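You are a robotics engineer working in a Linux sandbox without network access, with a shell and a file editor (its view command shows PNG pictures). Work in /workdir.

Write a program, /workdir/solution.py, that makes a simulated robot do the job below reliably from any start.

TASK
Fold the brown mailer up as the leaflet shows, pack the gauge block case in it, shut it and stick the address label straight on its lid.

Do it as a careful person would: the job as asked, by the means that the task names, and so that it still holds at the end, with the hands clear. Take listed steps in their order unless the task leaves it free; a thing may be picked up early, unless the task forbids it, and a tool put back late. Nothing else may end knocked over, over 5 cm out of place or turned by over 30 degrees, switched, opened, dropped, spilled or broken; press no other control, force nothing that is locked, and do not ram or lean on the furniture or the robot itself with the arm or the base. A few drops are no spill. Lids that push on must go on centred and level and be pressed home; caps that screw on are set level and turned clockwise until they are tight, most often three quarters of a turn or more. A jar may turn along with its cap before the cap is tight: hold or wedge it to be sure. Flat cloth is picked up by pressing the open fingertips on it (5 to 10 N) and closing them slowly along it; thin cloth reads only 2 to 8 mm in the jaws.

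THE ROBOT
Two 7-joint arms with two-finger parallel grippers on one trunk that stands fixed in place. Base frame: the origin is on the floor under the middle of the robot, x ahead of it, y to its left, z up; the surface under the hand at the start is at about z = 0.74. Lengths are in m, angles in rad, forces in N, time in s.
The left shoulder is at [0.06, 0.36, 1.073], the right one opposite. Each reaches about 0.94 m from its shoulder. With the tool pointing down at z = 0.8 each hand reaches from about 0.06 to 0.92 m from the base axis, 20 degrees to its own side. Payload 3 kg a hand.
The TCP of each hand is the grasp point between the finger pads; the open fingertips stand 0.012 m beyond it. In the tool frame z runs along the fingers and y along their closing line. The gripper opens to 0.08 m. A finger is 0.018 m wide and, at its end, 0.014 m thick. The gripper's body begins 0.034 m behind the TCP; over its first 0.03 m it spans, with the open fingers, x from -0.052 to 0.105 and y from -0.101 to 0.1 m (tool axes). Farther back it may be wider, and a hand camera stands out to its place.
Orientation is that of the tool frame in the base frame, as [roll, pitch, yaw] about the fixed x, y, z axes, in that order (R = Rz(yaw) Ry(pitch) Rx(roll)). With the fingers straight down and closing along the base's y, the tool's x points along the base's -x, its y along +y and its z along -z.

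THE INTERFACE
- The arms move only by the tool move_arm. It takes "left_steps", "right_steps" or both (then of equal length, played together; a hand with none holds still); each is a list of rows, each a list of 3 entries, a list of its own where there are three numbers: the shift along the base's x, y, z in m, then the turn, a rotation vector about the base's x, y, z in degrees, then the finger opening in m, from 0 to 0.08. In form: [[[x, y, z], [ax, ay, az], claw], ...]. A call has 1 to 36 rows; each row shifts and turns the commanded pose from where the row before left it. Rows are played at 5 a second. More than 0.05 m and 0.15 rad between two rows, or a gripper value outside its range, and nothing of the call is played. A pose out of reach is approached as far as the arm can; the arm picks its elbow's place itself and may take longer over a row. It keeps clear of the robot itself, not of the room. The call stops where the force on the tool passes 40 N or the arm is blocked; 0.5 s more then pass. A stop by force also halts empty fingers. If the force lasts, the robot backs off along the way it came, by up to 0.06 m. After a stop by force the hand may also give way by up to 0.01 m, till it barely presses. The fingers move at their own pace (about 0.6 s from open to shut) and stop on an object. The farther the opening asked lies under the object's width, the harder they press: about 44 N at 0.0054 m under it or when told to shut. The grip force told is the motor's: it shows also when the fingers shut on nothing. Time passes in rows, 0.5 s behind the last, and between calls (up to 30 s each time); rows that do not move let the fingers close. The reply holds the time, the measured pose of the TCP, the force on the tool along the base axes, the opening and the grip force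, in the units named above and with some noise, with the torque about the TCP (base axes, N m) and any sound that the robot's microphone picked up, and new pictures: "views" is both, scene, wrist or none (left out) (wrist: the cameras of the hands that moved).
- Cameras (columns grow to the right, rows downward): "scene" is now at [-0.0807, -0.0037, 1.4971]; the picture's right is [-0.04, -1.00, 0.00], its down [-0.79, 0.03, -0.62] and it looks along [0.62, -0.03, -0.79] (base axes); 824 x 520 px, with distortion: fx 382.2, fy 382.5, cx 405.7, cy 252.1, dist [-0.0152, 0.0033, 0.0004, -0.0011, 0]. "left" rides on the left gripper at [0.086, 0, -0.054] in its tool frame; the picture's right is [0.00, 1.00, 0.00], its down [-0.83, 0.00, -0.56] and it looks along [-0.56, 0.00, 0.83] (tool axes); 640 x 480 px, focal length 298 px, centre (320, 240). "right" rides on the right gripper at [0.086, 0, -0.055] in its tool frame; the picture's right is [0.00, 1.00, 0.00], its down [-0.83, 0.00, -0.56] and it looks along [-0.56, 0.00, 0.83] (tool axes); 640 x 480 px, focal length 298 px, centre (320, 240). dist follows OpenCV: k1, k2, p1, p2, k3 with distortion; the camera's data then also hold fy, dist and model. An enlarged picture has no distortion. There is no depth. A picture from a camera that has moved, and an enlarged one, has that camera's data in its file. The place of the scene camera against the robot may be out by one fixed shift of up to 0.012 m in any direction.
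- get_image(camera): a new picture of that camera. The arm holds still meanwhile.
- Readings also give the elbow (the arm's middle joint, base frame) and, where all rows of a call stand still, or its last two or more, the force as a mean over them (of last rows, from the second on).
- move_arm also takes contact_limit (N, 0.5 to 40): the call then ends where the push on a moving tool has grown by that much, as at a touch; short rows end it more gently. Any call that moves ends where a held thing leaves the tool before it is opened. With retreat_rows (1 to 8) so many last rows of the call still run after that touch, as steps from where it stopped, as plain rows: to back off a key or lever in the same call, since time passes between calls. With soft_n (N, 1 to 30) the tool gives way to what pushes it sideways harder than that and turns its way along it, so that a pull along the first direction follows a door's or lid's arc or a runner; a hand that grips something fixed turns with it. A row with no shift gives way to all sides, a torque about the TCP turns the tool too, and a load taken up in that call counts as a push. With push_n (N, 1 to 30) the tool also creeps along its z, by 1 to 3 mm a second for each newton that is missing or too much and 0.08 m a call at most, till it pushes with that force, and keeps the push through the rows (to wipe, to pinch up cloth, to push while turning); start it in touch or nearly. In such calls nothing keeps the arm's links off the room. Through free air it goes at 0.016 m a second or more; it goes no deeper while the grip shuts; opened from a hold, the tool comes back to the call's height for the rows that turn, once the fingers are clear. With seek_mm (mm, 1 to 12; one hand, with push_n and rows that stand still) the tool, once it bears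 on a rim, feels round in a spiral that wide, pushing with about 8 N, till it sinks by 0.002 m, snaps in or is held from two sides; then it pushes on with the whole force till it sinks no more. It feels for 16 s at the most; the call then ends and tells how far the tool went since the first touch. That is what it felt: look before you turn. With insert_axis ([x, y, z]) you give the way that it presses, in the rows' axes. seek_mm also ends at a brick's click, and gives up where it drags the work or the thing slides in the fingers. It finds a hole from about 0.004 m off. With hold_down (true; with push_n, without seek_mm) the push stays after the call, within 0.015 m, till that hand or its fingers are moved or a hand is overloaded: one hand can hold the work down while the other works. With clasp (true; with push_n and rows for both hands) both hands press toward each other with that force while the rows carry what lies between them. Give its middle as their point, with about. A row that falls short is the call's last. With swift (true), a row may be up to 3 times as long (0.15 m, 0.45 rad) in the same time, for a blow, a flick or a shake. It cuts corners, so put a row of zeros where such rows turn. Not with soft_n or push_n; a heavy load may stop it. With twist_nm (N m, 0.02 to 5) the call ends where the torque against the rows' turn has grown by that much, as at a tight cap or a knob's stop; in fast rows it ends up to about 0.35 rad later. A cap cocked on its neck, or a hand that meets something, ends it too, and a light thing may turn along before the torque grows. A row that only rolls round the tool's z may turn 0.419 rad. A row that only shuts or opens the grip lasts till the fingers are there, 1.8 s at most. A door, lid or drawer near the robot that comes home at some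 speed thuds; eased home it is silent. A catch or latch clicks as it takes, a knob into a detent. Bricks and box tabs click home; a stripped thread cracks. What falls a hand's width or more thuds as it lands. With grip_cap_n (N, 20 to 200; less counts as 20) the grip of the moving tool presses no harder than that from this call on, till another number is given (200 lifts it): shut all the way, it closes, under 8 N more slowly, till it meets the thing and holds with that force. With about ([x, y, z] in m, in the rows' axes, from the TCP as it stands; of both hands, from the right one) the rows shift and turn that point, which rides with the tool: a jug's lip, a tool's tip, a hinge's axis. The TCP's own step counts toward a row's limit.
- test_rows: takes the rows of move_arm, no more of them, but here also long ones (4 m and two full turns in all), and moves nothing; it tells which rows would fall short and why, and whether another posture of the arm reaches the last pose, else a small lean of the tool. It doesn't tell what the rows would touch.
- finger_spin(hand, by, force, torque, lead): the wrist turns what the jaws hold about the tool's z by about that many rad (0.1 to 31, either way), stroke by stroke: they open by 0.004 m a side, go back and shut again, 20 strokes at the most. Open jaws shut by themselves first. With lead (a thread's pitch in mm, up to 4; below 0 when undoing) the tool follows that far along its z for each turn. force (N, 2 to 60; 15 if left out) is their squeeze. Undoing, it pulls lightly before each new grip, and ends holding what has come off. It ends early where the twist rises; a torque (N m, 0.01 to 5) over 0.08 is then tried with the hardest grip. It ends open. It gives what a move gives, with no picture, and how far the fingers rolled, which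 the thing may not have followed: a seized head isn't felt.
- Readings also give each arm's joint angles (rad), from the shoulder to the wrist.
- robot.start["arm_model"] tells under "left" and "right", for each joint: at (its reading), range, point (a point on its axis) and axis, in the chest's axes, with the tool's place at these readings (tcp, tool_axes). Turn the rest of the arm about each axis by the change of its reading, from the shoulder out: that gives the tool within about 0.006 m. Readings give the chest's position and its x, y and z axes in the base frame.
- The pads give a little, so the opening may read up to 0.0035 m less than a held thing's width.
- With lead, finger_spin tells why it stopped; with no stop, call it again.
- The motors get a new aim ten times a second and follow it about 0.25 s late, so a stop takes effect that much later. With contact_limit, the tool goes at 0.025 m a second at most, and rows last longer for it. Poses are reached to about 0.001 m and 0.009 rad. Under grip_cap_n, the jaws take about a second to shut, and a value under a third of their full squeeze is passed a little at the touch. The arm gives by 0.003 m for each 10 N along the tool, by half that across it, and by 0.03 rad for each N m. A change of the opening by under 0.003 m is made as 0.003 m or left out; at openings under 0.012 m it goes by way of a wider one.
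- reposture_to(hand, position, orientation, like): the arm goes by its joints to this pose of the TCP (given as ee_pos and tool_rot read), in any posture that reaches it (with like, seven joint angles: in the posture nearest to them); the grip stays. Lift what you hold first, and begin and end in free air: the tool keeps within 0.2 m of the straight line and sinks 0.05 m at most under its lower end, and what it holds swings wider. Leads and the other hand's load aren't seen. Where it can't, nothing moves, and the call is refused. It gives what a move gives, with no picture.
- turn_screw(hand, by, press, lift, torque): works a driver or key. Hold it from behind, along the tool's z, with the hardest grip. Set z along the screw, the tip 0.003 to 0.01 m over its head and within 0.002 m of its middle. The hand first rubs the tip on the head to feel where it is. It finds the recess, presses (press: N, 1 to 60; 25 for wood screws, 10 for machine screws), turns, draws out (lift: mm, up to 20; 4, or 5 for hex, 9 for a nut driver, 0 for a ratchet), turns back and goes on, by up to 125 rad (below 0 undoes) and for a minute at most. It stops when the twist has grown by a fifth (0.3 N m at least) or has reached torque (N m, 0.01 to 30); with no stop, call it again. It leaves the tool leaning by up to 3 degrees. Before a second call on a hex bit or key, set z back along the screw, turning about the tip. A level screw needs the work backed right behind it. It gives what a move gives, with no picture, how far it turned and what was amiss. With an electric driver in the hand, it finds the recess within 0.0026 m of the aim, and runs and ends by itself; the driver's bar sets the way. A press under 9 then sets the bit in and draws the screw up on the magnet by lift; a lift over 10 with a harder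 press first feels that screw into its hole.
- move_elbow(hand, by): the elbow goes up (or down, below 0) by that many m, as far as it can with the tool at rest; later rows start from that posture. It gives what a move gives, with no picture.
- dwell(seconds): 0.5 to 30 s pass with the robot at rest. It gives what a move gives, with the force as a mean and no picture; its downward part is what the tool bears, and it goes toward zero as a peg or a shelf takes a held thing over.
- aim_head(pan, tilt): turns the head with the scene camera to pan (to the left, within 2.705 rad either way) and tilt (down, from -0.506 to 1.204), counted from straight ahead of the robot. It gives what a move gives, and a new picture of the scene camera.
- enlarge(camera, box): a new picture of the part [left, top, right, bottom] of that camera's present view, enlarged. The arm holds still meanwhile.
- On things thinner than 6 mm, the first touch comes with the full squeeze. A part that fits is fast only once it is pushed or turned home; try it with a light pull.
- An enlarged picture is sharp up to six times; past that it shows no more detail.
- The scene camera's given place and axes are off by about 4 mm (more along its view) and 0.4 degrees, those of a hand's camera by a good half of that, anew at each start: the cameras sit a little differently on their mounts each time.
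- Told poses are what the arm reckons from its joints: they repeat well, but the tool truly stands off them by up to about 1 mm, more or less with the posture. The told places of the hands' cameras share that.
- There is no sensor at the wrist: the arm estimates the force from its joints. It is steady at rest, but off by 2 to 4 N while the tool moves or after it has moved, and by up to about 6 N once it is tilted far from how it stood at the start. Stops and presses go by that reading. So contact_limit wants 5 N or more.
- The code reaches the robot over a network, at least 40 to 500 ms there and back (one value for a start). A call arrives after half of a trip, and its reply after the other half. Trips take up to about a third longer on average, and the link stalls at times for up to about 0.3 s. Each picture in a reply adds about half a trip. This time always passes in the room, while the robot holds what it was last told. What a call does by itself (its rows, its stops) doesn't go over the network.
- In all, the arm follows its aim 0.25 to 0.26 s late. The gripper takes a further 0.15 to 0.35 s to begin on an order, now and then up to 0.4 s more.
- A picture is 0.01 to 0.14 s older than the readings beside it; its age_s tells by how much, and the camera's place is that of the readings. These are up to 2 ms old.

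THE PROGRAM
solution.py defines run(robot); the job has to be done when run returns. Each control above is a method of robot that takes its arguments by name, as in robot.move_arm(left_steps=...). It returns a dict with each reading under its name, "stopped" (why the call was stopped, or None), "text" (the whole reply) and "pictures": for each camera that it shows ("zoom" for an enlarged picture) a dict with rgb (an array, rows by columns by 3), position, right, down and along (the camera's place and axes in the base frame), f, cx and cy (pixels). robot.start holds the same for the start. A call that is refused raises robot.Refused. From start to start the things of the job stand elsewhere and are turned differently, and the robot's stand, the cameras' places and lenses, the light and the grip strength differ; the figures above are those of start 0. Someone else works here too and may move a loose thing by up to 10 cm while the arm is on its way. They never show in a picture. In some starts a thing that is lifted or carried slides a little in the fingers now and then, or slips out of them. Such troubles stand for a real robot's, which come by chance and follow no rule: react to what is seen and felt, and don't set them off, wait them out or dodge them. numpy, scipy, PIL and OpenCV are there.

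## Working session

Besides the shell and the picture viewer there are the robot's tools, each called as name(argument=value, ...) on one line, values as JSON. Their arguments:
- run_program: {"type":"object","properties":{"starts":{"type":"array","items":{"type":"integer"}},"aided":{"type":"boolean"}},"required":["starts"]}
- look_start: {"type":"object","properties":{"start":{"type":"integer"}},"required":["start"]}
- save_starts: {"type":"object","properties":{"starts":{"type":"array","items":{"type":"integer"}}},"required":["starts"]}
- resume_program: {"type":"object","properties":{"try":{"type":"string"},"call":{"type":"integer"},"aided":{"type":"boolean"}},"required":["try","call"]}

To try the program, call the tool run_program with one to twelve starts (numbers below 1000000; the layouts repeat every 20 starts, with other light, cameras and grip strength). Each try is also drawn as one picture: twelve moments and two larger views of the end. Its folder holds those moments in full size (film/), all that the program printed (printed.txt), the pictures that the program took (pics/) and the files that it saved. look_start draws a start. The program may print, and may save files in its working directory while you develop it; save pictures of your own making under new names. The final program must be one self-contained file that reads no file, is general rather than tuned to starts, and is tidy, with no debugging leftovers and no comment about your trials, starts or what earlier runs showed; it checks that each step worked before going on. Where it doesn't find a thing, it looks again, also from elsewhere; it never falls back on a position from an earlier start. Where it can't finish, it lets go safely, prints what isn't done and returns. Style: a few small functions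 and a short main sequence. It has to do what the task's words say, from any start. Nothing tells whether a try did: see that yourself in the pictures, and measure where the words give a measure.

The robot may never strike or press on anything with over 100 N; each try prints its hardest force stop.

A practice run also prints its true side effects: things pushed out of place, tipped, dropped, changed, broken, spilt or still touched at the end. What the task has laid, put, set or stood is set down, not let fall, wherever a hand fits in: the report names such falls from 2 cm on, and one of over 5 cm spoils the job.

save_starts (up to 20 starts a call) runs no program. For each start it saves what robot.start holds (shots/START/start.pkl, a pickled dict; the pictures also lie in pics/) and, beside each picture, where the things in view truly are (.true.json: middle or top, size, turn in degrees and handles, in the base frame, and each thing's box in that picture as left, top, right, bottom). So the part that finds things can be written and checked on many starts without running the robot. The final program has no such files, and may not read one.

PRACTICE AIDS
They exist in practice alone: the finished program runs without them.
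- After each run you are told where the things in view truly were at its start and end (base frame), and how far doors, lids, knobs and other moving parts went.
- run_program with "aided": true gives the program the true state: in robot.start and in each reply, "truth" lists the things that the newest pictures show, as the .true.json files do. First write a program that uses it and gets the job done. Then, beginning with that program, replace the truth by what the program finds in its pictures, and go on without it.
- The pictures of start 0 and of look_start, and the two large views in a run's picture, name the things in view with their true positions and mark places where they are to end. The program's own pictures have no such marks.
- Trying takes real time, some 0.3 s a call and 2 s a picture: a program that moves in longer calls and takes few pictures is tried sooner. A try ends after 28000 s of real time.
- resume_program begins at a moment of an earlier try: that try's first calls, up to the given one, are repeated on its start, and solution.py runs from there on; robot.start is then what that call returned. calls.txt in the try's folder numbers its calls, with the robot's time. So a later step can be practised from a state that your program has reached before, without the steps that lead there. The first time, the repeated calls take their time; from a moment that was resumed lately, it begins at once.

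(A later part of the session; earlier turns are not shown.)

View /workdir/runs/034_start0/film.png

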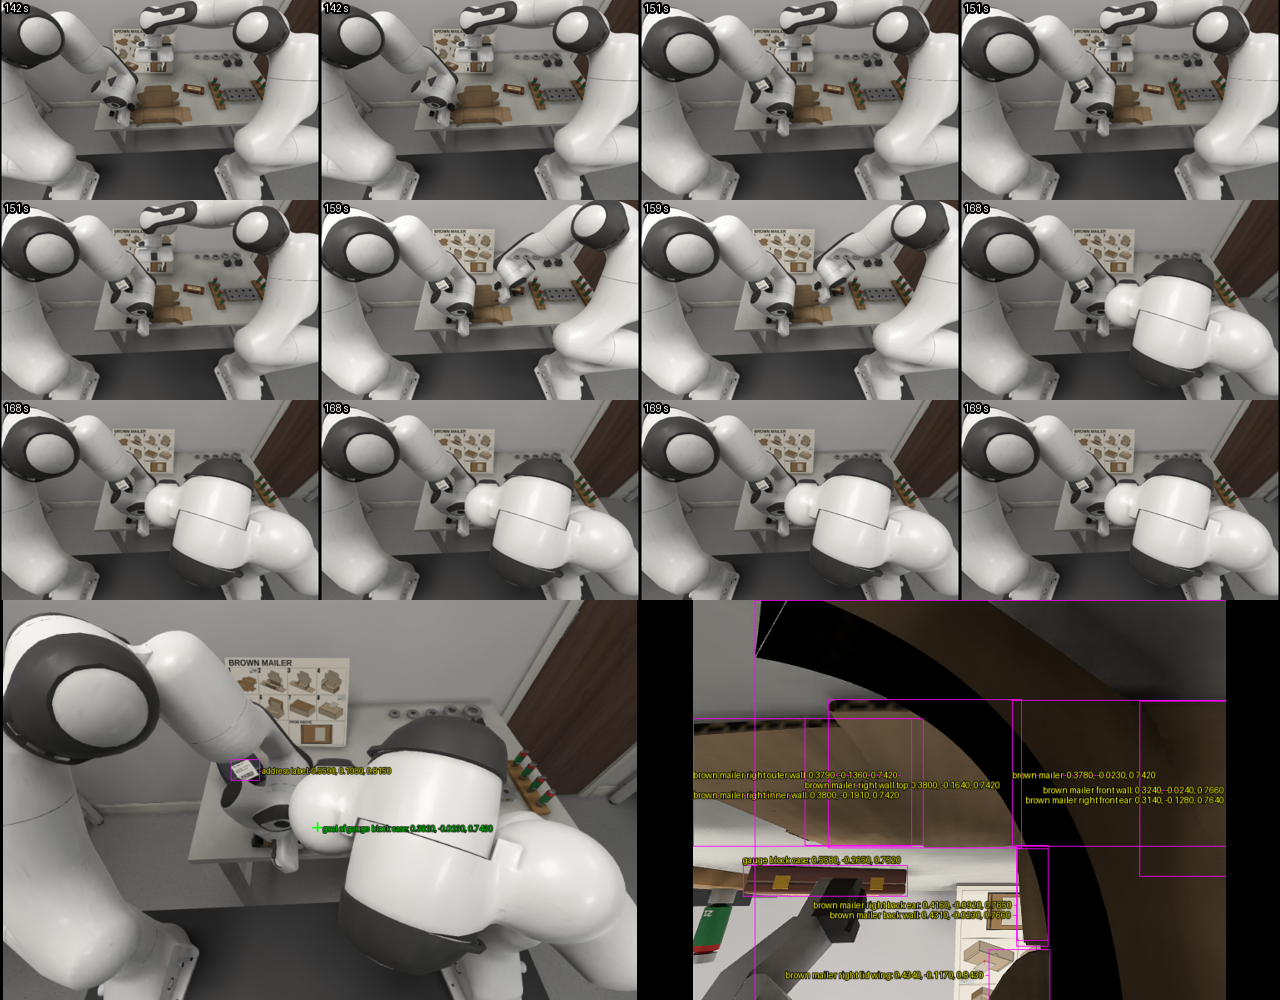

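```bash
cd /workdir; ls dev; cat dev/lib.py; cat dev/steps.py; cat dev/mk.sh dev/log.sh
```

```text
arm.py
blank.png
blank_raw.png
geo.py
hand.py
lib.py
list.py
list2.py
log.sh
m.png
m0.png
m1.png
mk.sh
mont.py
rect.py
steps.py
tmp.py
import numpy as np, json, pickle, cv2, time
from scipy.spatial.transform import Rotation as Rot
np.set_printoptions(precision=4,suppress=True,linewidth=200)
def Rz(d): return Rot.from_euler('z',d,degrees=True)
def Ry(d): return Rot.from_euler('y',d,degrees=True)
def Rx(d): return Rot.from_euler('x',d,degrees=True)
DOWN=Rot.from_euler('xyz',[np.pi,0,np.pi])
def axes(z,y):
    z=np.array(z,float);z/=np.linalg.norm(z);y=np.array(y,float);y-=z*(y@z);y/=np.linalg.norm(y)
    return Rot.from_matrix(np.c_[np.cross(y,z),y,z])
class Bot:
    strict=True
    def __init__(s,robot):
        s.r=robot; s.st=robot.start; s.T={}; s.cmd={}; s.w={}
        for h in ('left','right'):
            s.sync(h); s.w[h]=s.st[h+'_gripper_width']
            if s.w[h]<0.003: s.w[h]=0.0
            s.w[h]=min(s.w[h],0.08)
        s.note(s.st)
    def pose(s,h): return np.array(s.st[h+'_ee_pos']),Rot.from_euler('xyz',s.st[h+'_tool_rot'])
    def sync(s,h): s.cmd[h]=s.pose(h)
    def note(s,st):
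        if 'left_ee_pos' in st: s.st=st
        for t in st.get('truth') or []: s.T[t['name']]=t
        return st
    def rows(s,h,way,v,wr=0.12):
        p0,R0=s.cmd[h]; w=s.w[h]; out=[]
        for p,R,wn in way:
            p=p0 if p is None else np.array(p,float); R=R0 if R is None else R; w=w if wn is None else wn
            d=p-p0; rv=(R*R0.inv()).as_rotvec()
            n=int(max(1,np.ceil(np.linalg.norm(d)/v-1e-6),np.ceil(np.linalg.norm(rv)/wr-1e-6)))
            out+=[[list(map(float,d/n)),list(map(float,np.degrees(rv/n))),float(w)]]*n
            p0,R0=p,R
        return out,(p0,R0),w
    def move(s,left=None,right=None,v=0.04,views=None,**kw):
        rows={};end={}
        for h,way in (('left',left),('right',right)):
            if way is None: continue
            if isinstance(way,tuple): way=[way]
            way=[tuple(x)+(None,)*(3-len(x)) for x in way]
            rows[h],end[h],s.w[h]=s.rows(h,way,v)
        n=max(map(len,rows.values()))
        for h in rows: rows[h]=rows[h]+[[[0,0,0],[0,0,0],float(s.w[h])]]*(n-len(rows[h]))
        for i in range(0,n,36):
            a={h+'_steps':r[i:i+36] for h,r in rows.items()}
            if views and i+36>=n: a['views']=views
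            st=s.note(s.r.move_arm(**a,**kw))
            if st['stopped']:
                print('STOPPED',st['stopped'][:90])
                s.note(s.r.dwell(seconds=1))
                for h in ("left","right"): s.sync(h)
                if s.strict: raise SystemError('stopped')
                return st
        for h in rows:
            s.cmd[h]=end[h]
            if 'push_n' in kw or 'soft_n' in kw: s.sync(h)
            p,R=s.pose(h); e=p-end[h][0]; a=np.degrees((R*end[h][1].inv()).magnitude())
            why=[l[:200] for l in st['text'].split('\n') if 'reach' in l or 'meet' in l or 'short' in l]
            if why or np.linalg.norm(e)>0.016 or a>3:
                print('OFF',h,e,round(a,1),why)
                if why: raise SystemError('blocked')
        return st
    def show(s,tag=''):
        for h in ('left','right'):
            print(tag,h,np.array(s.st[h+'_ee_pos']),'F',s.st[h+'_contact_force'],'w',s.st[h+'_gripper_width'],'q',s.st[h+'_joint angles'])
    def px(s,P,cam):
        d=np.array(P)-cam['position']; z=d@cam['along']
        return np.array([cam['cx']+cam['f']*(d@cam['right'])/z,cam['cy']+cam['f']*(d@cam['down'])/z])
    def zoom(s,P,r,camera='scene'):
        if camera=='scene':
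            cam=getattr(s,'scene',None) or s.r.start['pictures'].get('scene')
            if cam is None: cam=s.note(s.r.get_image(camera='scene'))['pictures']['scene']
            s.scene=cam
        else:
            p,R=s.pose(camera)
            cam=dict(position=p+R.apply([0.086,0,-0.0545]),right=R.apply([0,1,0]),down=R.apply([-.8274,0,-.5616]),along=R.apply([-.5616,0,.8274]),f=298.2,cx=320,cy=240)
        W,H=(824,520) if camera=='scene' else (640,480)
        u=s.px(P,cam); k=min(cam['f']*r/np.linalg.norm(np.array(P)-cam['position']),H/2-1); kw=k*W/H
        u=np.clip(u,[kw,k],[W-kw,H-k])
        return s.note(s.r.enlarge(camera=camera,box=[int(u[0]-kw),int(u[1]-k),int(u[0]+kw),int(u[1]+k)]))
    def angles(s,tag=''):
        print(tag,{t['name'][13:]:t['now'] for t in s.st.get('truth',[]) if 'now' in t},[(t['centre'],t['yaw'],t['tilt']) for t in s.st.get('truth',[]) if t['name']=='brown mailer'])
class Frame:
    def __init__(s,c,yaw): s.c=np.array([c[0],c[1],0.74]); s.R=Rz(yaw); s.yaw=yaw
    def p(s,x,y,z): return s.c+s.R.apply(np.array([x,y,z])/1000)
    def inv(s,P): return s.R.inv().apply(np.array(P)-s.c)*1000
    def d(s,x,y,z): return s.R.apply([x,y,z])
def boxframe(b):
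    t=b.T['brown mailer']; return Frame(t['centre'],t['yaw'])
def tool(F,cam,lean=(0,0)):
    """cam: direction (deg, box frame) of the camera side; lean: (dir deg, angle deg) of the body"""
    R=Rz(cam-180)*DOWN
    a=np.radians(lean[0]); L=Rot.from_rotvec(np.radians(lean[1])*np.array([-np.sin(a),np.cos(a),0]))
    return F.R*L*R
_LOG=open('log.txt','w')
def print(*a):
    _LOG.write(' '.join(str(np.round(x,1)) if isinstance(x,np.ndarray) and np.abs(x).max()>1.5 else str(x) for x in a)+'\n'); _LOG.flush()
def short(n): return ''.join(w[0] for w in n[13:].split()).upper()
def _angles(s,tag=''):
    print(tag,' '.join(f"{short(t['name'])}={t['now']:.0f}" for t in sorted(s.st.get('truth',[]),key=lambda t:t['name']) if 'now' in t),*[(t['centre'],t['yaw'],t['tilt']) for t in s.st.get('truth',[]) if t['name']=='brown mailer'])
Bot.angles=_angles
def rep(b,F,tag=''):
    st=b.st
    print(tag,*[x for h in ('left','right') for x in (h[0].upper(),F.inv(st[h+'_ee_pos']),'f',np.round(F.R.inv().apply(st[h+'_contact_force']),1))])
def split(h,R):
    z=R.apply([0,0,1]); ax=np.cross([0,0,-1],z); n=np.linalg.norm(ax)
    lean=ax/max(n,1e-9)*np.arctan2(n,-z[2])
    x=(Rot.from_rotvec(lean).inv()*R).apply([1,0,0]); a=np.degrees(np.arctan2(x[1],x[0]))
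    lo=-60 if h=='left' else 60
    return np.r_[lean,np.radians((a-lo)%360+lo)]
def join(u): return Rot.from_rotvec(u[:3])*Rot.from_euler('z',u[3]-np.pi)*DOWN
def _rows(s,h,way,v,wr=0.12):
    p0,R0=s.cmd[h]; w=s.w[h]; out=[]
    for p,R,wn in way:
        p=p0 if p is None else np.array(p,float); R=R0 if R is None else R; w=w if wn is None else wn
        d=p-p0; u0,u1=split(h,R0),split(h,R)
        n=int(max(1,np.ceil(np.linalg.norm(d)/v-1e-6),np.ceil((np.linalg.norm((u1-u0)[:3])+abs(u1[3]-u0[3]))/wr-1e-6)))
        for k in range(n):
            rv=(join(u0+(u1-u0)*(k+1)/n)*join(u0+(u1-u0)*k/n).inv()).as_rotvec()
            out.append([list(map(float,d/n)),list(map(float,np.degrees(rv))),float(w)])
        p0,R0=p,R
    return out,(p0,R0),w
Bot.rows=_rows
def ang(b,*names):
    d={short(t['name']):t['now'] for t in b.st.get('truth',[]) if 'now' in t}
    return ' '.join(f'{n}={d.get(n)}' for n in names)
def at(F,P,R,local): return F.p(*P)-R.apply(np.array(local)/1000)
def look(b,F,h=None):
    if h: b.zoom(F.p(0,30,20),0.3,h)
def press(b,F,h,x,y,R,w,z=2.5,depth=7,over=60):
    xs=9*np.sign(-R.apply([1,0,0])[2]) if abs(R.apply([1,0,0])[2])>0.01 else 0
    P=lambda k:at(F,(x,y,z+k),R,(xs,0,12))
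    b.move(**{h:[(P(over),R,w),(P(3),)]}); b.move(**{h:(P(-depth),)},v=0.001)
def up(b,h,d=0.06,w=None):
    b.move(**{h:(b.cmd[h][0]+[0,0,d],None,w)},v=0.02)
def force(b,F,h): return np.round(F.R.inv().apply(b.st[h+'_contact_force']),1)
def tip(b,F,h,local):
    p,R=b.pose(h); return F.inv(p+R.apply(np.array(local)/1000))
def boxpose(b):
    t=b.T['brown mailer']; return t['centre'],t['yaw'],t['tilt']
def arc(c,r,a,s):
    a=np.radians(a); return c+s*r*np.cos(a),1.25+r*np.sin(a)
def drag(b,h,x,y,yaw):
    F=boxframe(b); G=Frame((x,y),yaw)
    press(b,F,h,0,0,tool(F,270),0.08)
    b.move(**{h:(G.p(0,0,14.5-7),tool(G,270))},v=0.008); up(b,h)
    return boxframe(b)
def hold(b,F,h,x,y,R,w,lean=(0,0),z=2.8,fz=22,over=60):
    """lean: force wanted on the card (box frame)"""
    xs=9*np.sign(-R.apply([1,0,0])[2]) if abs(R.apply([1,0,0])[2])>0.01 else 0
    P=lambda k:at(F,(x,y,z+k),R,(xs,0,12))
    b.move(**{h:[(P(over),R,w),(P(3),)]}); b.move(**{h:(P(1.5),)},v=0.001); f0=force(b,F,h)
    b.move(**{h:(P(-3),)},v=0.001); want=np.r_[-np.array(lean),fz]
    for i in range(3):
        f=force(b,F,h)-f0
        if abs(f[2]-fz)<2 and i: break
        b.move(**{h:(b.cmd[h][0]+F.d(*(0.28*(f-want)))/1000,)},v=0.001)
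    print('hold',f0,force(b,F,h)-f0,F.inv(b.cmd[h][0])-F.inv(P(0)))
def face(F,R,d,w=0.0):
    """tool-local point of the fingertip's outer edge that leads along box direction d"""
    s=np.sign((F.R.inv()*R).apply([0,1,0])[:2]@np.array(d)); return (0,s*(13.8+w*500),12)
def A(b,n):
    v=ang(b,n).split('=')[1]; return np.nan if v=='None' else float(v)
def tilted(F,R0,p0,piv,deg):
    Q=Rot.from_rotvec(np.radians(deg)*F.d(-1,0,0)); c=F.p(*piv); return c+Q.apply(p0-c),Q*R0
PARK={'left':(0.40,0.40,1.02),'right':(0.40,-0.40,1.02)}
def OTHER(h): return 'left' if h=='right' else 'right'
def park(b,*hs):
    for h in hs:
        p=b.cmd[h][0]; 
    b.move(**{h:[(np.r_[b.cmd[h][0][:2],max(b.cmd[h][0][2],0.98)],),(PARK[h],Rz(-90 if h=='left' else 90)*DOWN)] for h in hs})
def L(b,F,t,h,T,*n): print(t,ang(b,*n),tip(b,F,h,T),force(b,F,h),boxpose(b))
def front(b):
    F=boxframe(b); H,Pu='right','left'
    hold(b,F,H,45,56,tool(F,0,(0,27)),0.08,(0,-8),fz=25)
    mv=lambda way,**k:b.move(**{Pu:way},**k)
    R=tool(F,180); T=face(F,R,(0,1)); X=-24; z0=1.3
    P=lambda y,z:(at(F,(X,y,z),R,T),R,0.0)
    mv([P(-104,60),P(-104,4)]); mv(P(-104,z0),v=0.0007)
    b.zoom(F.p(-30,-70,20),0.12,Pu)
    mv([P(-101,z0),P(-96.5,z0+.7)],v=0.001)
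    rad=lambda a:np.interp(a,[0,25,45,65,90],[44,44,45,45.5,46])
    Q=lambda a:P(*np.add(arc(-52.5,rad(a),a,-1),(0,.6)))
    mv([Q(a) for a in range(4,93,4)]); L(b,F,'up',Pu,T,'FW')
    mv([Q(a) for a in range(84,59,-8)]+[P(-95,36),P(-100,60)],v=0.008)
    up(b,H,0.012); F=boxframe(b); X=-30; R=tool(F,180)
    hold(b,F,H,55,88,tool(F,0,(0,27)),0.08,(0,-3),fz=20,over=12)
    Q=lambda a:P(*arc(-52.5,38,a,-1))
    mv([P(-95,28),Q(48)],v=0.01)
    mv([Q(a) for a in range(52,157,4)]); b.note(b.r.dwell(seconds=6)); L(b,F,'over',Pu,T,'FW')
    mv([Q(a) for a in range(152,71,-8)]+[P(-70,80)],v=0.01); L(b,F,'rest',Pu,T,'FW','LFE')
    up(b,H,0.05); park(b,H)
def carry(b,x,y,yaw):
    F=boxframe(b); G=Frame((x,y),yaw); h='left'; a=np.radians(A(b,'FW')); y0=-52.5-40*np.cos(a)
    g=lambda F,z,w:(F.p(-35,y0,z),tool(F,180),w)
    b.move(left=[g(F,75,.04),g(F,40,.04)],v=0.015); b.move(left=[g(F,40,0)]*2)
    print('grip',b.st['left_gripper_width'])
    b.move(left=[g(F,46,0),g(G,46,0)],v=0.015); b.move(left=g(G,40.5,0),v=0.002); b.move(left=[g(G,40.5,0.03),g(G,40.5,0.03),g(G,90,.03)],v=0.015)
    print('carried',boxpose(b),ang(b,'FW'))
def back(b):
    F=boxframe(b); H,Pu='left','right'
    hold(b,F,H,-160,0,tool(F,180,(180,27)),0.06,(0,3),fz=20,over=100)
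    mv=lambda way,**k:b.move(**{Pu:way},**k)
    R=tool(F,0); T=face(F,R,(0,-1)); X=-38; z0=1.3
    P=lambda y,z:(at(F,(X,y,z),R,T),R,0.0)
    mv([P(250,120),P(250,4)]); mv(P(250,z0),v=0.0007)
    b.zoom(F.p(-30,130,20),0.15,Pu); L(b,F,'down',Pu,T,'BW','L','TF')
    mv([P(247,z0),P(243.5,z0+.5)],v=0.001); L(b,F,'in',Pu,T,'BW','L','TF')
    rad=lambda a:np.interp(a,[0,20,100,136],[191,190.5,190.5,180])
    Q=lambda a:P(*np.add(arc(52.5,rad(a),a,1),(0,.5)))
    for a0,a1,d in((0,10,1),(10,24,2),(24,60,3),(60,100,4),(100,136,4)):
        mv([Q(a) for a in range(a0+d,a1+1,d)]); L(b,F,a1,Pu,T,'BW','L','TF')
    b.note(b.r.dwell(seconds=4))
    mv([P(*arc(52.5,180,a,1)) for a in range(130,63,-6)]+[P(150,220)]); L(b,F,'rest',Pu,T,'BW','L','TF')
def touch(F,P,n,R,w=0.0,side=0,depth=0):
    """pose in which the fingertip (side -1/+1: that finger alone) lies against the plane through P with normal n, centred on P"""
    n=np.array(n,float); m=(F.R.inv()*R).inv().apply(n)
    h=9*abs(m[0])+(6.9 if side else 13.8+w*500)*abs(m[1])+max(0,depth*m[2])
    return at(F,np.array(P)+n*h,R,(0,side*(w*500+6.9),12)),R,w
def wall(s,a,r,x):
    """point on the outer face of the front (s=-1) or back (s=1) wall, and its normal"""
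    a=np.radians(a); n=np.array([0,s*np.sin(a),-np.cos(a)])
    return np.array([x,s*(52.5+r*np.cos(a)),1.4+r*np.sin(a)])+1.4*n,n
def back2(b):
    F=boxframe(b); Pu='right'; R=tool(F,90,(90,35)); w=0.06; X=-15
    mv=lambda way,**k:b.move(**{Pu:way},**k)
    def Q(a):
        p,_,_=touch(F,*wall(1,a,38,X),R,w); return p-[0,0,np.interp(a,[110,130,156],[0,.001,.005])],R,w
    mv([(F.p(X,170,230),R,w),(F.p(X,135,60),),(F.p(X,110,52),)],v=0.03); T=(0,0,12)
    mv([Q(75)],v=0.006)
    for a0,a1 in((75,100),(100,130),(130,144),(144,154)):
        mv([Q(a) for a in np.linspace(a0,a1,(a1-a0)//3+1)[1:]]); L(b,F,a1,Pu,T,'BW','L','LBE')
    b.note(b.r.dwell(seconds=6)); L(b,F,a1,Pu,T,'BW','L','LBE'); b.zoom(F.p(0,0,40),0.22)
    mv([Q(a) for a in range(150,74,-5)]); mv([(F.p(X,120,55),),(F.p(X,150,230),)],v=0.015); L(b,F,'rest',Pu,T,'BW','L','LBE')
def ear(sx,sy,e,r,z):
    e=np.radians(e); n=np.array([sx*np.sin(e),sy*np.cos(e),0])
    return np.array([sx*(85+r*np.cos(e)),sy*(52.5-r*np.sin(e)),z])+1.4*n,n
def mir(sx,a): return a if sx>0 else 540-a
def ears(b,sx,top=160):
    F=boxframe(b); h='right' if sx>0 else 'left'; mv=lambda way,**k:b.move(**{h:way},**k); n=h[0].upper(); T=(0,0,12)
    def Q(e):
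        c=mir(sx,np.interp(e,[-30,0,45,90,130],[355,330,300,285,270])); return touch(F,*ear(sx,1,e,34,26),tool(F,c,(c,33)),0.08,sx,10)
    def Q2(e): return touch(F,*ear(sx,-1,e,34,27),tool(F,270),0.03,sx)
    for q,e0,nm,wl in((Q,-32,'BE','BW'),(Q2,-55,'FE','FW')):
        p,R,w=q(e0); out=F.d(sx*.04,0,0) if nm=='BE' else 0
        mv([(np.r_[(p+out*2)[:2],b.cmd[h][0][2]],R,w),(p+out+[0,0,.04],)]); mv((p,),v=0.015); b.zoom(F.p(sx*40,20,25),0.1)
        for a0,a1 in((e0,30),(30,90),(90,130),(130,top)):
            mv([q(a) for a in np.linspace(a0,a1,(a1-a0)//6+1)[1:]]); L(b,F,a1,h,T,n+nm,wl)
        b.note(b.r.dwell(seconds=5))
        mv([q(a) for a in range(top-8,79,-8)]); up(b,h,0.07); L(b,F,'rest',h,T,n+nm,wl)
def grip_front(b,sx,a=87,X=52):
    F=boxframe(b); h='right' if sx>0 else 'left'; c=mir(sx,0); Q=Rx(90-a)
    R=F.R*Q*F.R.inv()*tool(F,c,(c,28)); P=lambda r:F.p(*(Q.apply([sx*(X+(r-36)*.53),0,r])+[0,-52.5,1.4]))
    b.move(**{h:[(np.r_[P(90)[:2],max(b.cmd[h][0][2],P(90)[2])],R,.03),(P(70),)]}); b.move(**{h:(P(36),)},v=0.01)
    b.move(**{h:[(None,None,0.0)]*2}); b.move(**{h:(P(36)-[0,0,.002],)},v=0.001); print('grip',b.st[h+'_gripper_width'],force(b,F,h),boxpose(b))
def let_go(b,h,w=0.03,d=0.06):
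    b.move(**{h:(b.cmd[h][0]+[0,0,.0015],)}); b.move(**{h:[(None,None,w)]*2}); b.move(**{h:(b.cmd[h][0]-b.cmd[h][1].apply([0,0,d]),)},v=0.015)
def snd(b): return [l for l in b.st['text'].split('\n') if 'sound' in l.lower() or 'heard' in l.lower() or 'click' in l.lower()]
def side(b,sx):
    F=boxframe(b); h='right' if sx>0 else 'left'; n=h[0].upper(); mv=lambda way,**k:b.move(**{h:way},**k)
    R=tool(F,270); w=0.048; T=face(F,R,(-sx,0),w); Y=-6; z0=1.3
    P=lambda x,z:(at(F,(sx*x,Y,z),R,T),R,w)
    def lg(t): L(b,F,t,h,T,n+'OW',n+'WT',n+'IW',n+'FE',n+'BE','BW')
    mv([(np.r_[P(195,0)[0][:2],b.cmd[h][0][2]],R,w),P(195,4)]); mv(P(195,z0),v=0.0007)
    b.zoom(F.p(sx*100,10,25),0.1)
    mv([P(192,z0),P(187.5,z0+.6)],v=0.001); lg('in')
    Q=lambda a:P(*np.add(arc(88,np.interp(a,[0,20,60,96],[99.5,99.5,100.5,101]),a,1),(0,.5)))
    for a0,a1,d in((0,16,2),(16,60,4),(60,96,4)):
        mv([Q(a) for a in range(a0+d,a1+1,d)]); lg(a1)
    def Q(f,r,w=w):
        a=np.radians(f); u=np.array([-sx*np.sin(a),0,np.cos(a)]); nn=np.array([sx*np.cos(a),0,np.sin(a)]); a1=np.radians(min(f,90))
        return touch(F,np.array([sx*(88-6.7*np.sin(a1)),Y,50.7+6.7*np.cos(a1)])+r*u+1.4*nn,nn,R,w,sx)
    rr=lambda f:np.interp(f,[15,30,60,90,115],[42,37,31,35,36])
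    for a0,a1 in((15,40),(40,65),(65,90),(90,115)):
        mv([Q(f,rr(f)) for f in range(a0+5,a1+1,5)]); lg(a1)
    b.zoom(F.p(sx*70,10,25),0.08)
    z1=F.inv(b.cmd[h][0])[2]
    for ws in((44,40,36),(32,28,24),(20,16,12)):
        mv([(F.p(sx*(90-k/2),Y,np.interp(k,[24,48],[36,z1])),R,k/1000) for k in ws for _ in range(3)]); lg(ws[-1]); print(b.st[h+'_gripper_width'],snd(b))
    mv([(F.p(sx*84.8,Y,36),R,0.0)]*4); lg('squeeze'); print(b.st[h+'_gripper_width'],snd(b))
    b.note(b.r.dwell(seconds=3)); let_go(b,h); b.zoom(F.p(sx*70,10,25),0.08); lg('done')
#!/bin/bash
cd /workdir; cat dev/lib.py dev/steps.py - > solution.py
#!/bin/bash
cd /workdir; d=$(ls -dt runs/* | head -1); date +%T; cat $(find $d -name log.txt) | cut -c1-${1:-260}
```

```bash
cd /workdir; cat dev/geo.py; cat dev/arm.py; cat dev/rect.py; cat dev/mont.py; ls runs | tail -5; ls shots/0 shots/0/pics
```

```text
import numpy as np, cv2, itertools
from scipy.spatial import ConvexHull
from scipy.spatial.transform import Rotation as Rot
def Rz(d): return Rot.from_euler('z',d,degrees=True)
def Ry(d): return Rot.from_euler('y',d,degrees=True)
def Rx(d): return Rot.from_euler('x',d,degrees=True)
DOWN=Rot.from_euler('xyz',[np.pi,0,np.pi])
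def uniq(D):
    out=[]
    for d in D:
        d=d/np.linalg.norm(d)
        if all(abs(d@o)<0.995 for o in out): out.append(d)
    return np.array(out)
class P:
    def __init__(s,name,V,N=None,E=None,F=None):
        s.name=name; s.V=np.array(V,float)
        if N is None:
            h=ConvexHull(s.V); N=uniq(h.equations[:,:3]); E=[]; F=h.simplices
            for i,nb in enumerate(h.neighbors):
                for j in nb:
                    c=np.cross(h.equations[i,:3],h.equations[j,:3])
                    if np.linalg.norm(c)>1e-3: E.append(c)
            E=uniq(E)
        s.N,s.E,s.F=N,E,F; s.lo=s.V.min(0); s.hi=s.V.max(0)
    def tf(s,M,t): return P(s.name,s.V@M.T+t,s.N@M.T,s.E@M.T,s.F)
def gap(A,B,far=25):
    g=max((A.lo-B.hi).max(),(B.lo-A.hi).max())
    if g>far: return g
    C=np.cross(A.E[:,None],B.E[None]).reshape(-1,3); n=np.linalg.norm(C,axis=1); C=C[n>1e-4]/n[n>1e-4,None]
    D=np.r_[A.N,B.N,C]; a=A.V@D.T; b=B.V@D.T
    return max(g,np.maximum(a.min(0)-b.max(0),b.min(0)-a.max(0)).max())
def loft(name,*sec): return P(name,[(x,y,z) for z,xs,ys in sec for x in xs for y in ys])
def ring(r,z): return [(r*np.cos(a),r*np.sin(a),z) for a in np.arange(8)*np.pi/4]
FING=[[loft('tip'+n,(12,(-9,9),(0,13.8*s)),(-9,(-9,9),(0,14.5*s))),loft('fin'+n,(-9,(-9,9),(3*s,14.5*s)),(-25,(-10.5,10.5),(10*s,26*s)),(-35,(-10.5,10.5),(10*s,26*s)))] for s,n in((1,'+'),(-1,'-'))]
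BODY=[loft('body',(-34.5,(-15,15),(-92,92)),(-48,(-21,21),(-101,101)),(-100,(-24,24),(-98,98))),
 loft('mid',(-36,(-16,16),(-30,30)),(-90,(-32,32),(-30,30)),(-100,(-32,32),(-30,30))),
 loft('black',(-45,(-52,-28),(-18,18)),(-87,(-52,-28),(-18,18))),
 P('cam',[(x,y,z) for x,z in((76,-62),(94,-49),(112,-73),(94,-86)) for y in(-20,20)]),
 P('brk',[(x,y,z) for x,z in((28,-90),(32,-102),(80,-70),(85,-81)) for y in(-8,8)]),
 P('l7',ring(47,-105)+ring(47,-260)),loft('pilot',(-120,(-25,25),(-90,0)),(-160,(-25,25),(-90,0)))]
def hand(p,R,w):
    M=R.as_matrix(); p=np.array(p,float)
    return [f.tf(M,p+M[:,1]*s*w/2) for s,fs in zip((1,-1),FING) for f in fs]+[b.tf(M,p) for b in BODY]
def tool(cam,lean=(0,0)):
    a=np.radians(lean[0]); return Rot.from_rotvec(np.radians(lean[1])*np.array([-np.sin(a),np.cos(a),0]))*Rz(cam-180)*DOWN
def prism(n,pts): return P(n,[(x,y,z) for x,y in pts for z in(0,2.5)])
def sym(pts): return pts+[(-x,y) for x,y in pts]
def symy(pts): return pts+[(x,-y) for x,y in pts]
TREE={'B':(None,None,None,prism('B',sym(symy([(87,51.5)])))),
 'FW':('B',(0,-52.5),(-1,0),prism('FW',sym([(86,-53),(86,-101.5)]))),
 'BW':('B',(0,52.5),(1,0),prism('BW',sym([(86,53),(86,101)]))),
 'L':('BW',(0,101.3),(1,0),prism('L',sym([(78,102),(78,203)]))),
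 'TF':('L',(0,203),(1,0),prism('TF',sym([(73,203),(73,225),(66,241),(52,247)])))}
for s,n in((1,'R'),(-1,'L')):
    m=lambda pts:[(s*x,y) for x,y in pts]; ear=[(85,55.5),(130,55.5),(134,59.5),(134,84),(109,98.5),(85,100)]
    TREE[n+'BE']=('BW',(85*s,0),(0,-s),prism(n+'BE',m(ear))); TREE[n+'FE']=('FW',(85*s,0),(0,-s),prism(n+'FE',[(x,-y) for x,y in m(ear)]))
    TREE[n+'OW']=('B',(88*s,0),(0,-s),prism(n+'OW',m(symy([(88,54.2),(137.3,54.2)]))))
    TREE[n+'WT']=(n+'OW',(137.3*s,0),(0,-s),prism(n+'WT',m(symy([(137.3,50.5),(144,50.5)]))))
    TREE[n+'IW']=(n+'WT',(144*s,0),(0,-s),prism(n+'IW',m(symy([(144,50),(192,47)]))))
    TREE[n+'LW']=('L',(77*s,0),(0,-s),prism(n+'LW',m([(77,105),(89,109),(97,115),(104,123),(112,136),(117.5,148),(117.5,184),(77,197.5)])))
def frames(**a):
    T={}
    for k,(par,piv,ax,_) in TREE.items():
        if par is None: T[k]=(np.eye(3),np.zeros(3)); continue
        M=Rot.from_rotvec(np.radians(a.get(k,0))*np.array([*ax,0])).as_matrix(); c=np.array([*piv,1.25]); M0,t0=T[par]
        T[k]=(M0@M,M0@(c-M@c)+t0)
    return T
def card(**a): return [TREE[k][3].tf(*t) for k,t in frames(**a).items()]
TABLE=loft('table',(0,(-900,900),(-900,900)),(-200,(-900,900),(-900,900)))
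def clear(A,B,lim=8,skip=()):
    out=[(round(g,1),a.name,b.name) for a in A for b in B if not any(a.name.startswith(x) and b.name.startswith(y) for x,y in skip) for g in [gap(a,b)] if g<lim]
    return sorted(out)
def draw(groups,az=-60,el=30,S=1.6,size=(600,520),c=(0,20,70)):
    a,e=np.radians([az,el]); v=np.array([np.cos(a)*np.cos(e),np.sin(a)*np.cos(e),np.sin(e)]); r=np.array([-np.sin(a),np.cos(a),0]); u=np.cross(v,r)
    W,H=size; im=np.full((H,W,3),255,np.uint8); zb=np.full((H,W),-1e9); yy,xx=np.mgrid[:H,:W]
    for parts,col in groups:
        for p in parts:
            Q=np.c_[W/2+S*(p.V-c)@r,H/2-S*(p.V-c)@u,p.V@v]
            for f in p.F:
                t=Q[f]; n=np.cross(t[1]-t[0],t[2]-t[0])
                if abs(n[2])<1e-6: continue
                m=np.zeros((H,W),np.uint8); cv2.fillConvexPoly(m,np.round(t[:,:2]).astype(int),1); m=m>0
                z=np.clip(t[0,2]-(n[0]*(xx[m]-t[0,0])+n[1]*(yy[m]-t[0,1]))/n[2],t[:,2].min(),t[:,2].max()); k=z>zb[m]
                nn=np.cross(p.V[f[1]]-p.V[f[0]],p.V[f[2]]-p.V[f[0]]); nn/=np.linalg.norm(nn)
                zb[yy[m][k],xx[m][k]]=z[k]; im[yy[m][k],xx[m][k]]=np.array(col)*(0.5+0.5*abs(nn@np.array([.3,-.5,.81])))
    return im
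CARD,LC,RC=(110,170,220),(255,170,150),(150,230,150)
def touch(P,n,R,w=0.0,side=0,depth=0):
    n=np.array(n,float); m=R.inv().apply(n)
    h=9*abs(m[0])+(6.9 if side else 13.8+w/2)*abs(m[1])+max(0,depth*m[2])
    return np.array(P)+n*h-R.apply((0,side*(w/2+6.9),12)),R,w
def ear(sx,sy,e,r,z):
    e=np.radians(e); n=np.array([sx*np.sin(e),sy*np.cos(e),0])
    return np.array([sx*(85+r*np.cos(e)),sy*(52.5-r*np.sin(e)),z])+1.4*n,n
import numpy as np,pickle
from scipy.spatial.transform import Rotation as Rot
AM=pickle.load(open('/workdir/shots/0/start.pkl','rb'))['arm_model']; CH=np.array([0,0,1.073])
def fk(h,q):
    m=AM[h]; M=np.eye(3); t=np.zeros(3); P=[];A=[]
    for i in range(7):
        p=M@m['point'][i]+t; a=M@m['axis'][i]; a/=np.linalg.norm(a); P.append(p+CH); A.append(a)
        R=Rot.from_rotvec(a*(q[i]-m['at'][i])).as_matrix(); M=R@M; t=R@(t-p)+p
    return M@m['tcp']+t+CH,M@np.array(m['tool_axes']).T,np.array(P),np.array(A)
def jac(h,q):
    p,M,P,A=fk(h,q); return np.r_[np.cross(A,p-P).T,A.T]
if __name__=='__main__':
    np.set_printoptions(precision=3,suppress=True,linewidth=150)
    for h,q in(('left',[-0.012, 0.944, 0.775, 1.841, -0.476, 1.014, -2.292]),('right',[0.452, 0.382, 0.293, 2.573, -0.489, 0.229, 1.342])):
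        p,M,P,A=fk(h,q); print(p);print(M);print(np.c_[P,A])
import cv2,json,numpy as np,glob
def load(f):
    c=json.load(open(f[:-4]+'.json')); c['rgb']=cv2.imread(f)[:,:,::-1].copy(); return c
def proj(c,P):
    d=P-np.array(c['position']); z=d@np.array(c['along'])
    x=d@np.array(c['right'])/z; y=d@np.array(c['down'])/z
    if 'dist' in c:
        k1,k2,p1,p2,k3=c['dist']; r=x*x+y*y; g=1+k1*r+k2*r*r+k3*r**3
        x,y=x*g+2*p1*x*y+p2*(r+2*x*x),y*g+p1*(r+2*y*y)+2*p2*x*y
    return np.stack([c['cx']+c['f']*x,c['cy']+c.get('fy',c['f'])*y],-1)
if __name__=='__main__':
    a=np.radians(-104); ex=np.array([np.cos(a),np.sin(a),0]); ey=np.array([-np.sin(a),np.cos(a),0])
    X,Y=np.meshgrid(np.arange(-0.21,0.21,0.00025),np.arange(0.26,-0.12,-0.00025))
    P=np.array([0.465,-0.039,0.7425])+X[...,None]*ex+Y[...,None]*ey
    out=np.zeros(X.shape+(3,),np.uint8)
    for f in ['runs/003_start0/pics/001_right.png']+sorted(glob.glob('runs/003_start0/pics/00[2-8]_zoom.png')):
        c=load(f); u=proj(c,P).astype(np.float32)-0.5
        im=cv2.remap(c['rgb'],u[...,0],u[...,1],cv2.INTER_CUBIC); m=(u[...,0]>3)&(u[...,0]<636)&(u[...,1]>3)&(u[...,1]<476)
        out[m]=im[m]
    cv2.imwrite('dev/blank_raw.png',out[:,:,::-1])
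    for x in range(-200,210,20):
        cv2.line(out,((x+210)*4,0),((x+210)*4,2000),(0,0,255),1); cv2.putText(out,str(x),((x+210)*4+2,14),0,0.5,(255,0,0),1)
    for y in range(-100,260,20):
        cv2.line(out,(0,(260-y)*4),(2000,(260-y)*4),(0,0,255),1); cv2.putText(out,str(y),(2,(260-y)*4-2),0,0.5,(255,0,0),1)
    cv2.imwrite('dev/blank.png',out[:,:,::-1])
import sys,glob,cv2,numpy as np,os
def mont(files,out,cols=None,w=None):
    ims=[cv2.imread(f) for f in files]
    n=len(ims); cols=cols or (1 if n==1 else 2 if n<=4 else 3 if n<=9 else 4)
    w=w or min(824,1800//cols)
    ims=[cv2.resize(i,(w,int(i.shape[0]*w/i.shape[1])),interpolation=cv2.INTER_AREA) for i in ims]
    h=max(i.shape[0] for i in ims)
    W=np.zeros((h*((n+cols-1)//cols),w*cols,3),np.uint8)
    for k,(i,f) in enumerate(zip(ims,files)):
        cv2.putText(i,os.path.basename(f)[:-4],(3,14),0,0.5,(0,0,255),1,cv2.LINE_AA)
        W[k//cols*h:k//cols*h+i.shape[0],k%cols*w:k%cols*w+w]=i
    cv2.imwrite(out,W)
if __name__=='__main__':
    # mont.py run pattern [from to] [cols] [w]
    run=sys.argv[1]
    d=sorted(glob.glob('/workdir/runs/*'),key=os.path.getmtime)[-1] if run=='last' else glob.glob(f'/workdir/runs/{int(run):03d}_*')[0]
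    f=sorted(glob.glob(f'{d}/pics/*{sys.argv[2]}*.png'))
    if len(sys.argv)>4: f=[x for x in f if int(sys.argv[3])<=int(os.path.basename(x).split('_')[0])<=int(sys.argv[4])]
    mont(f,'/workdir/dev/m.png',*map(int,sys.argv[5:])); print(d,len(f))
030_start0
031_start0
032_start0
033_start0
034_start0
shots/0:
pics
start.pkl

shots/0/pics:
000_left.json
000_left.png
000_left.true.json
000_right.json
000_right.png
000_right.true.json
000_scene.json
000_scene.png
000_scene.true.json
```

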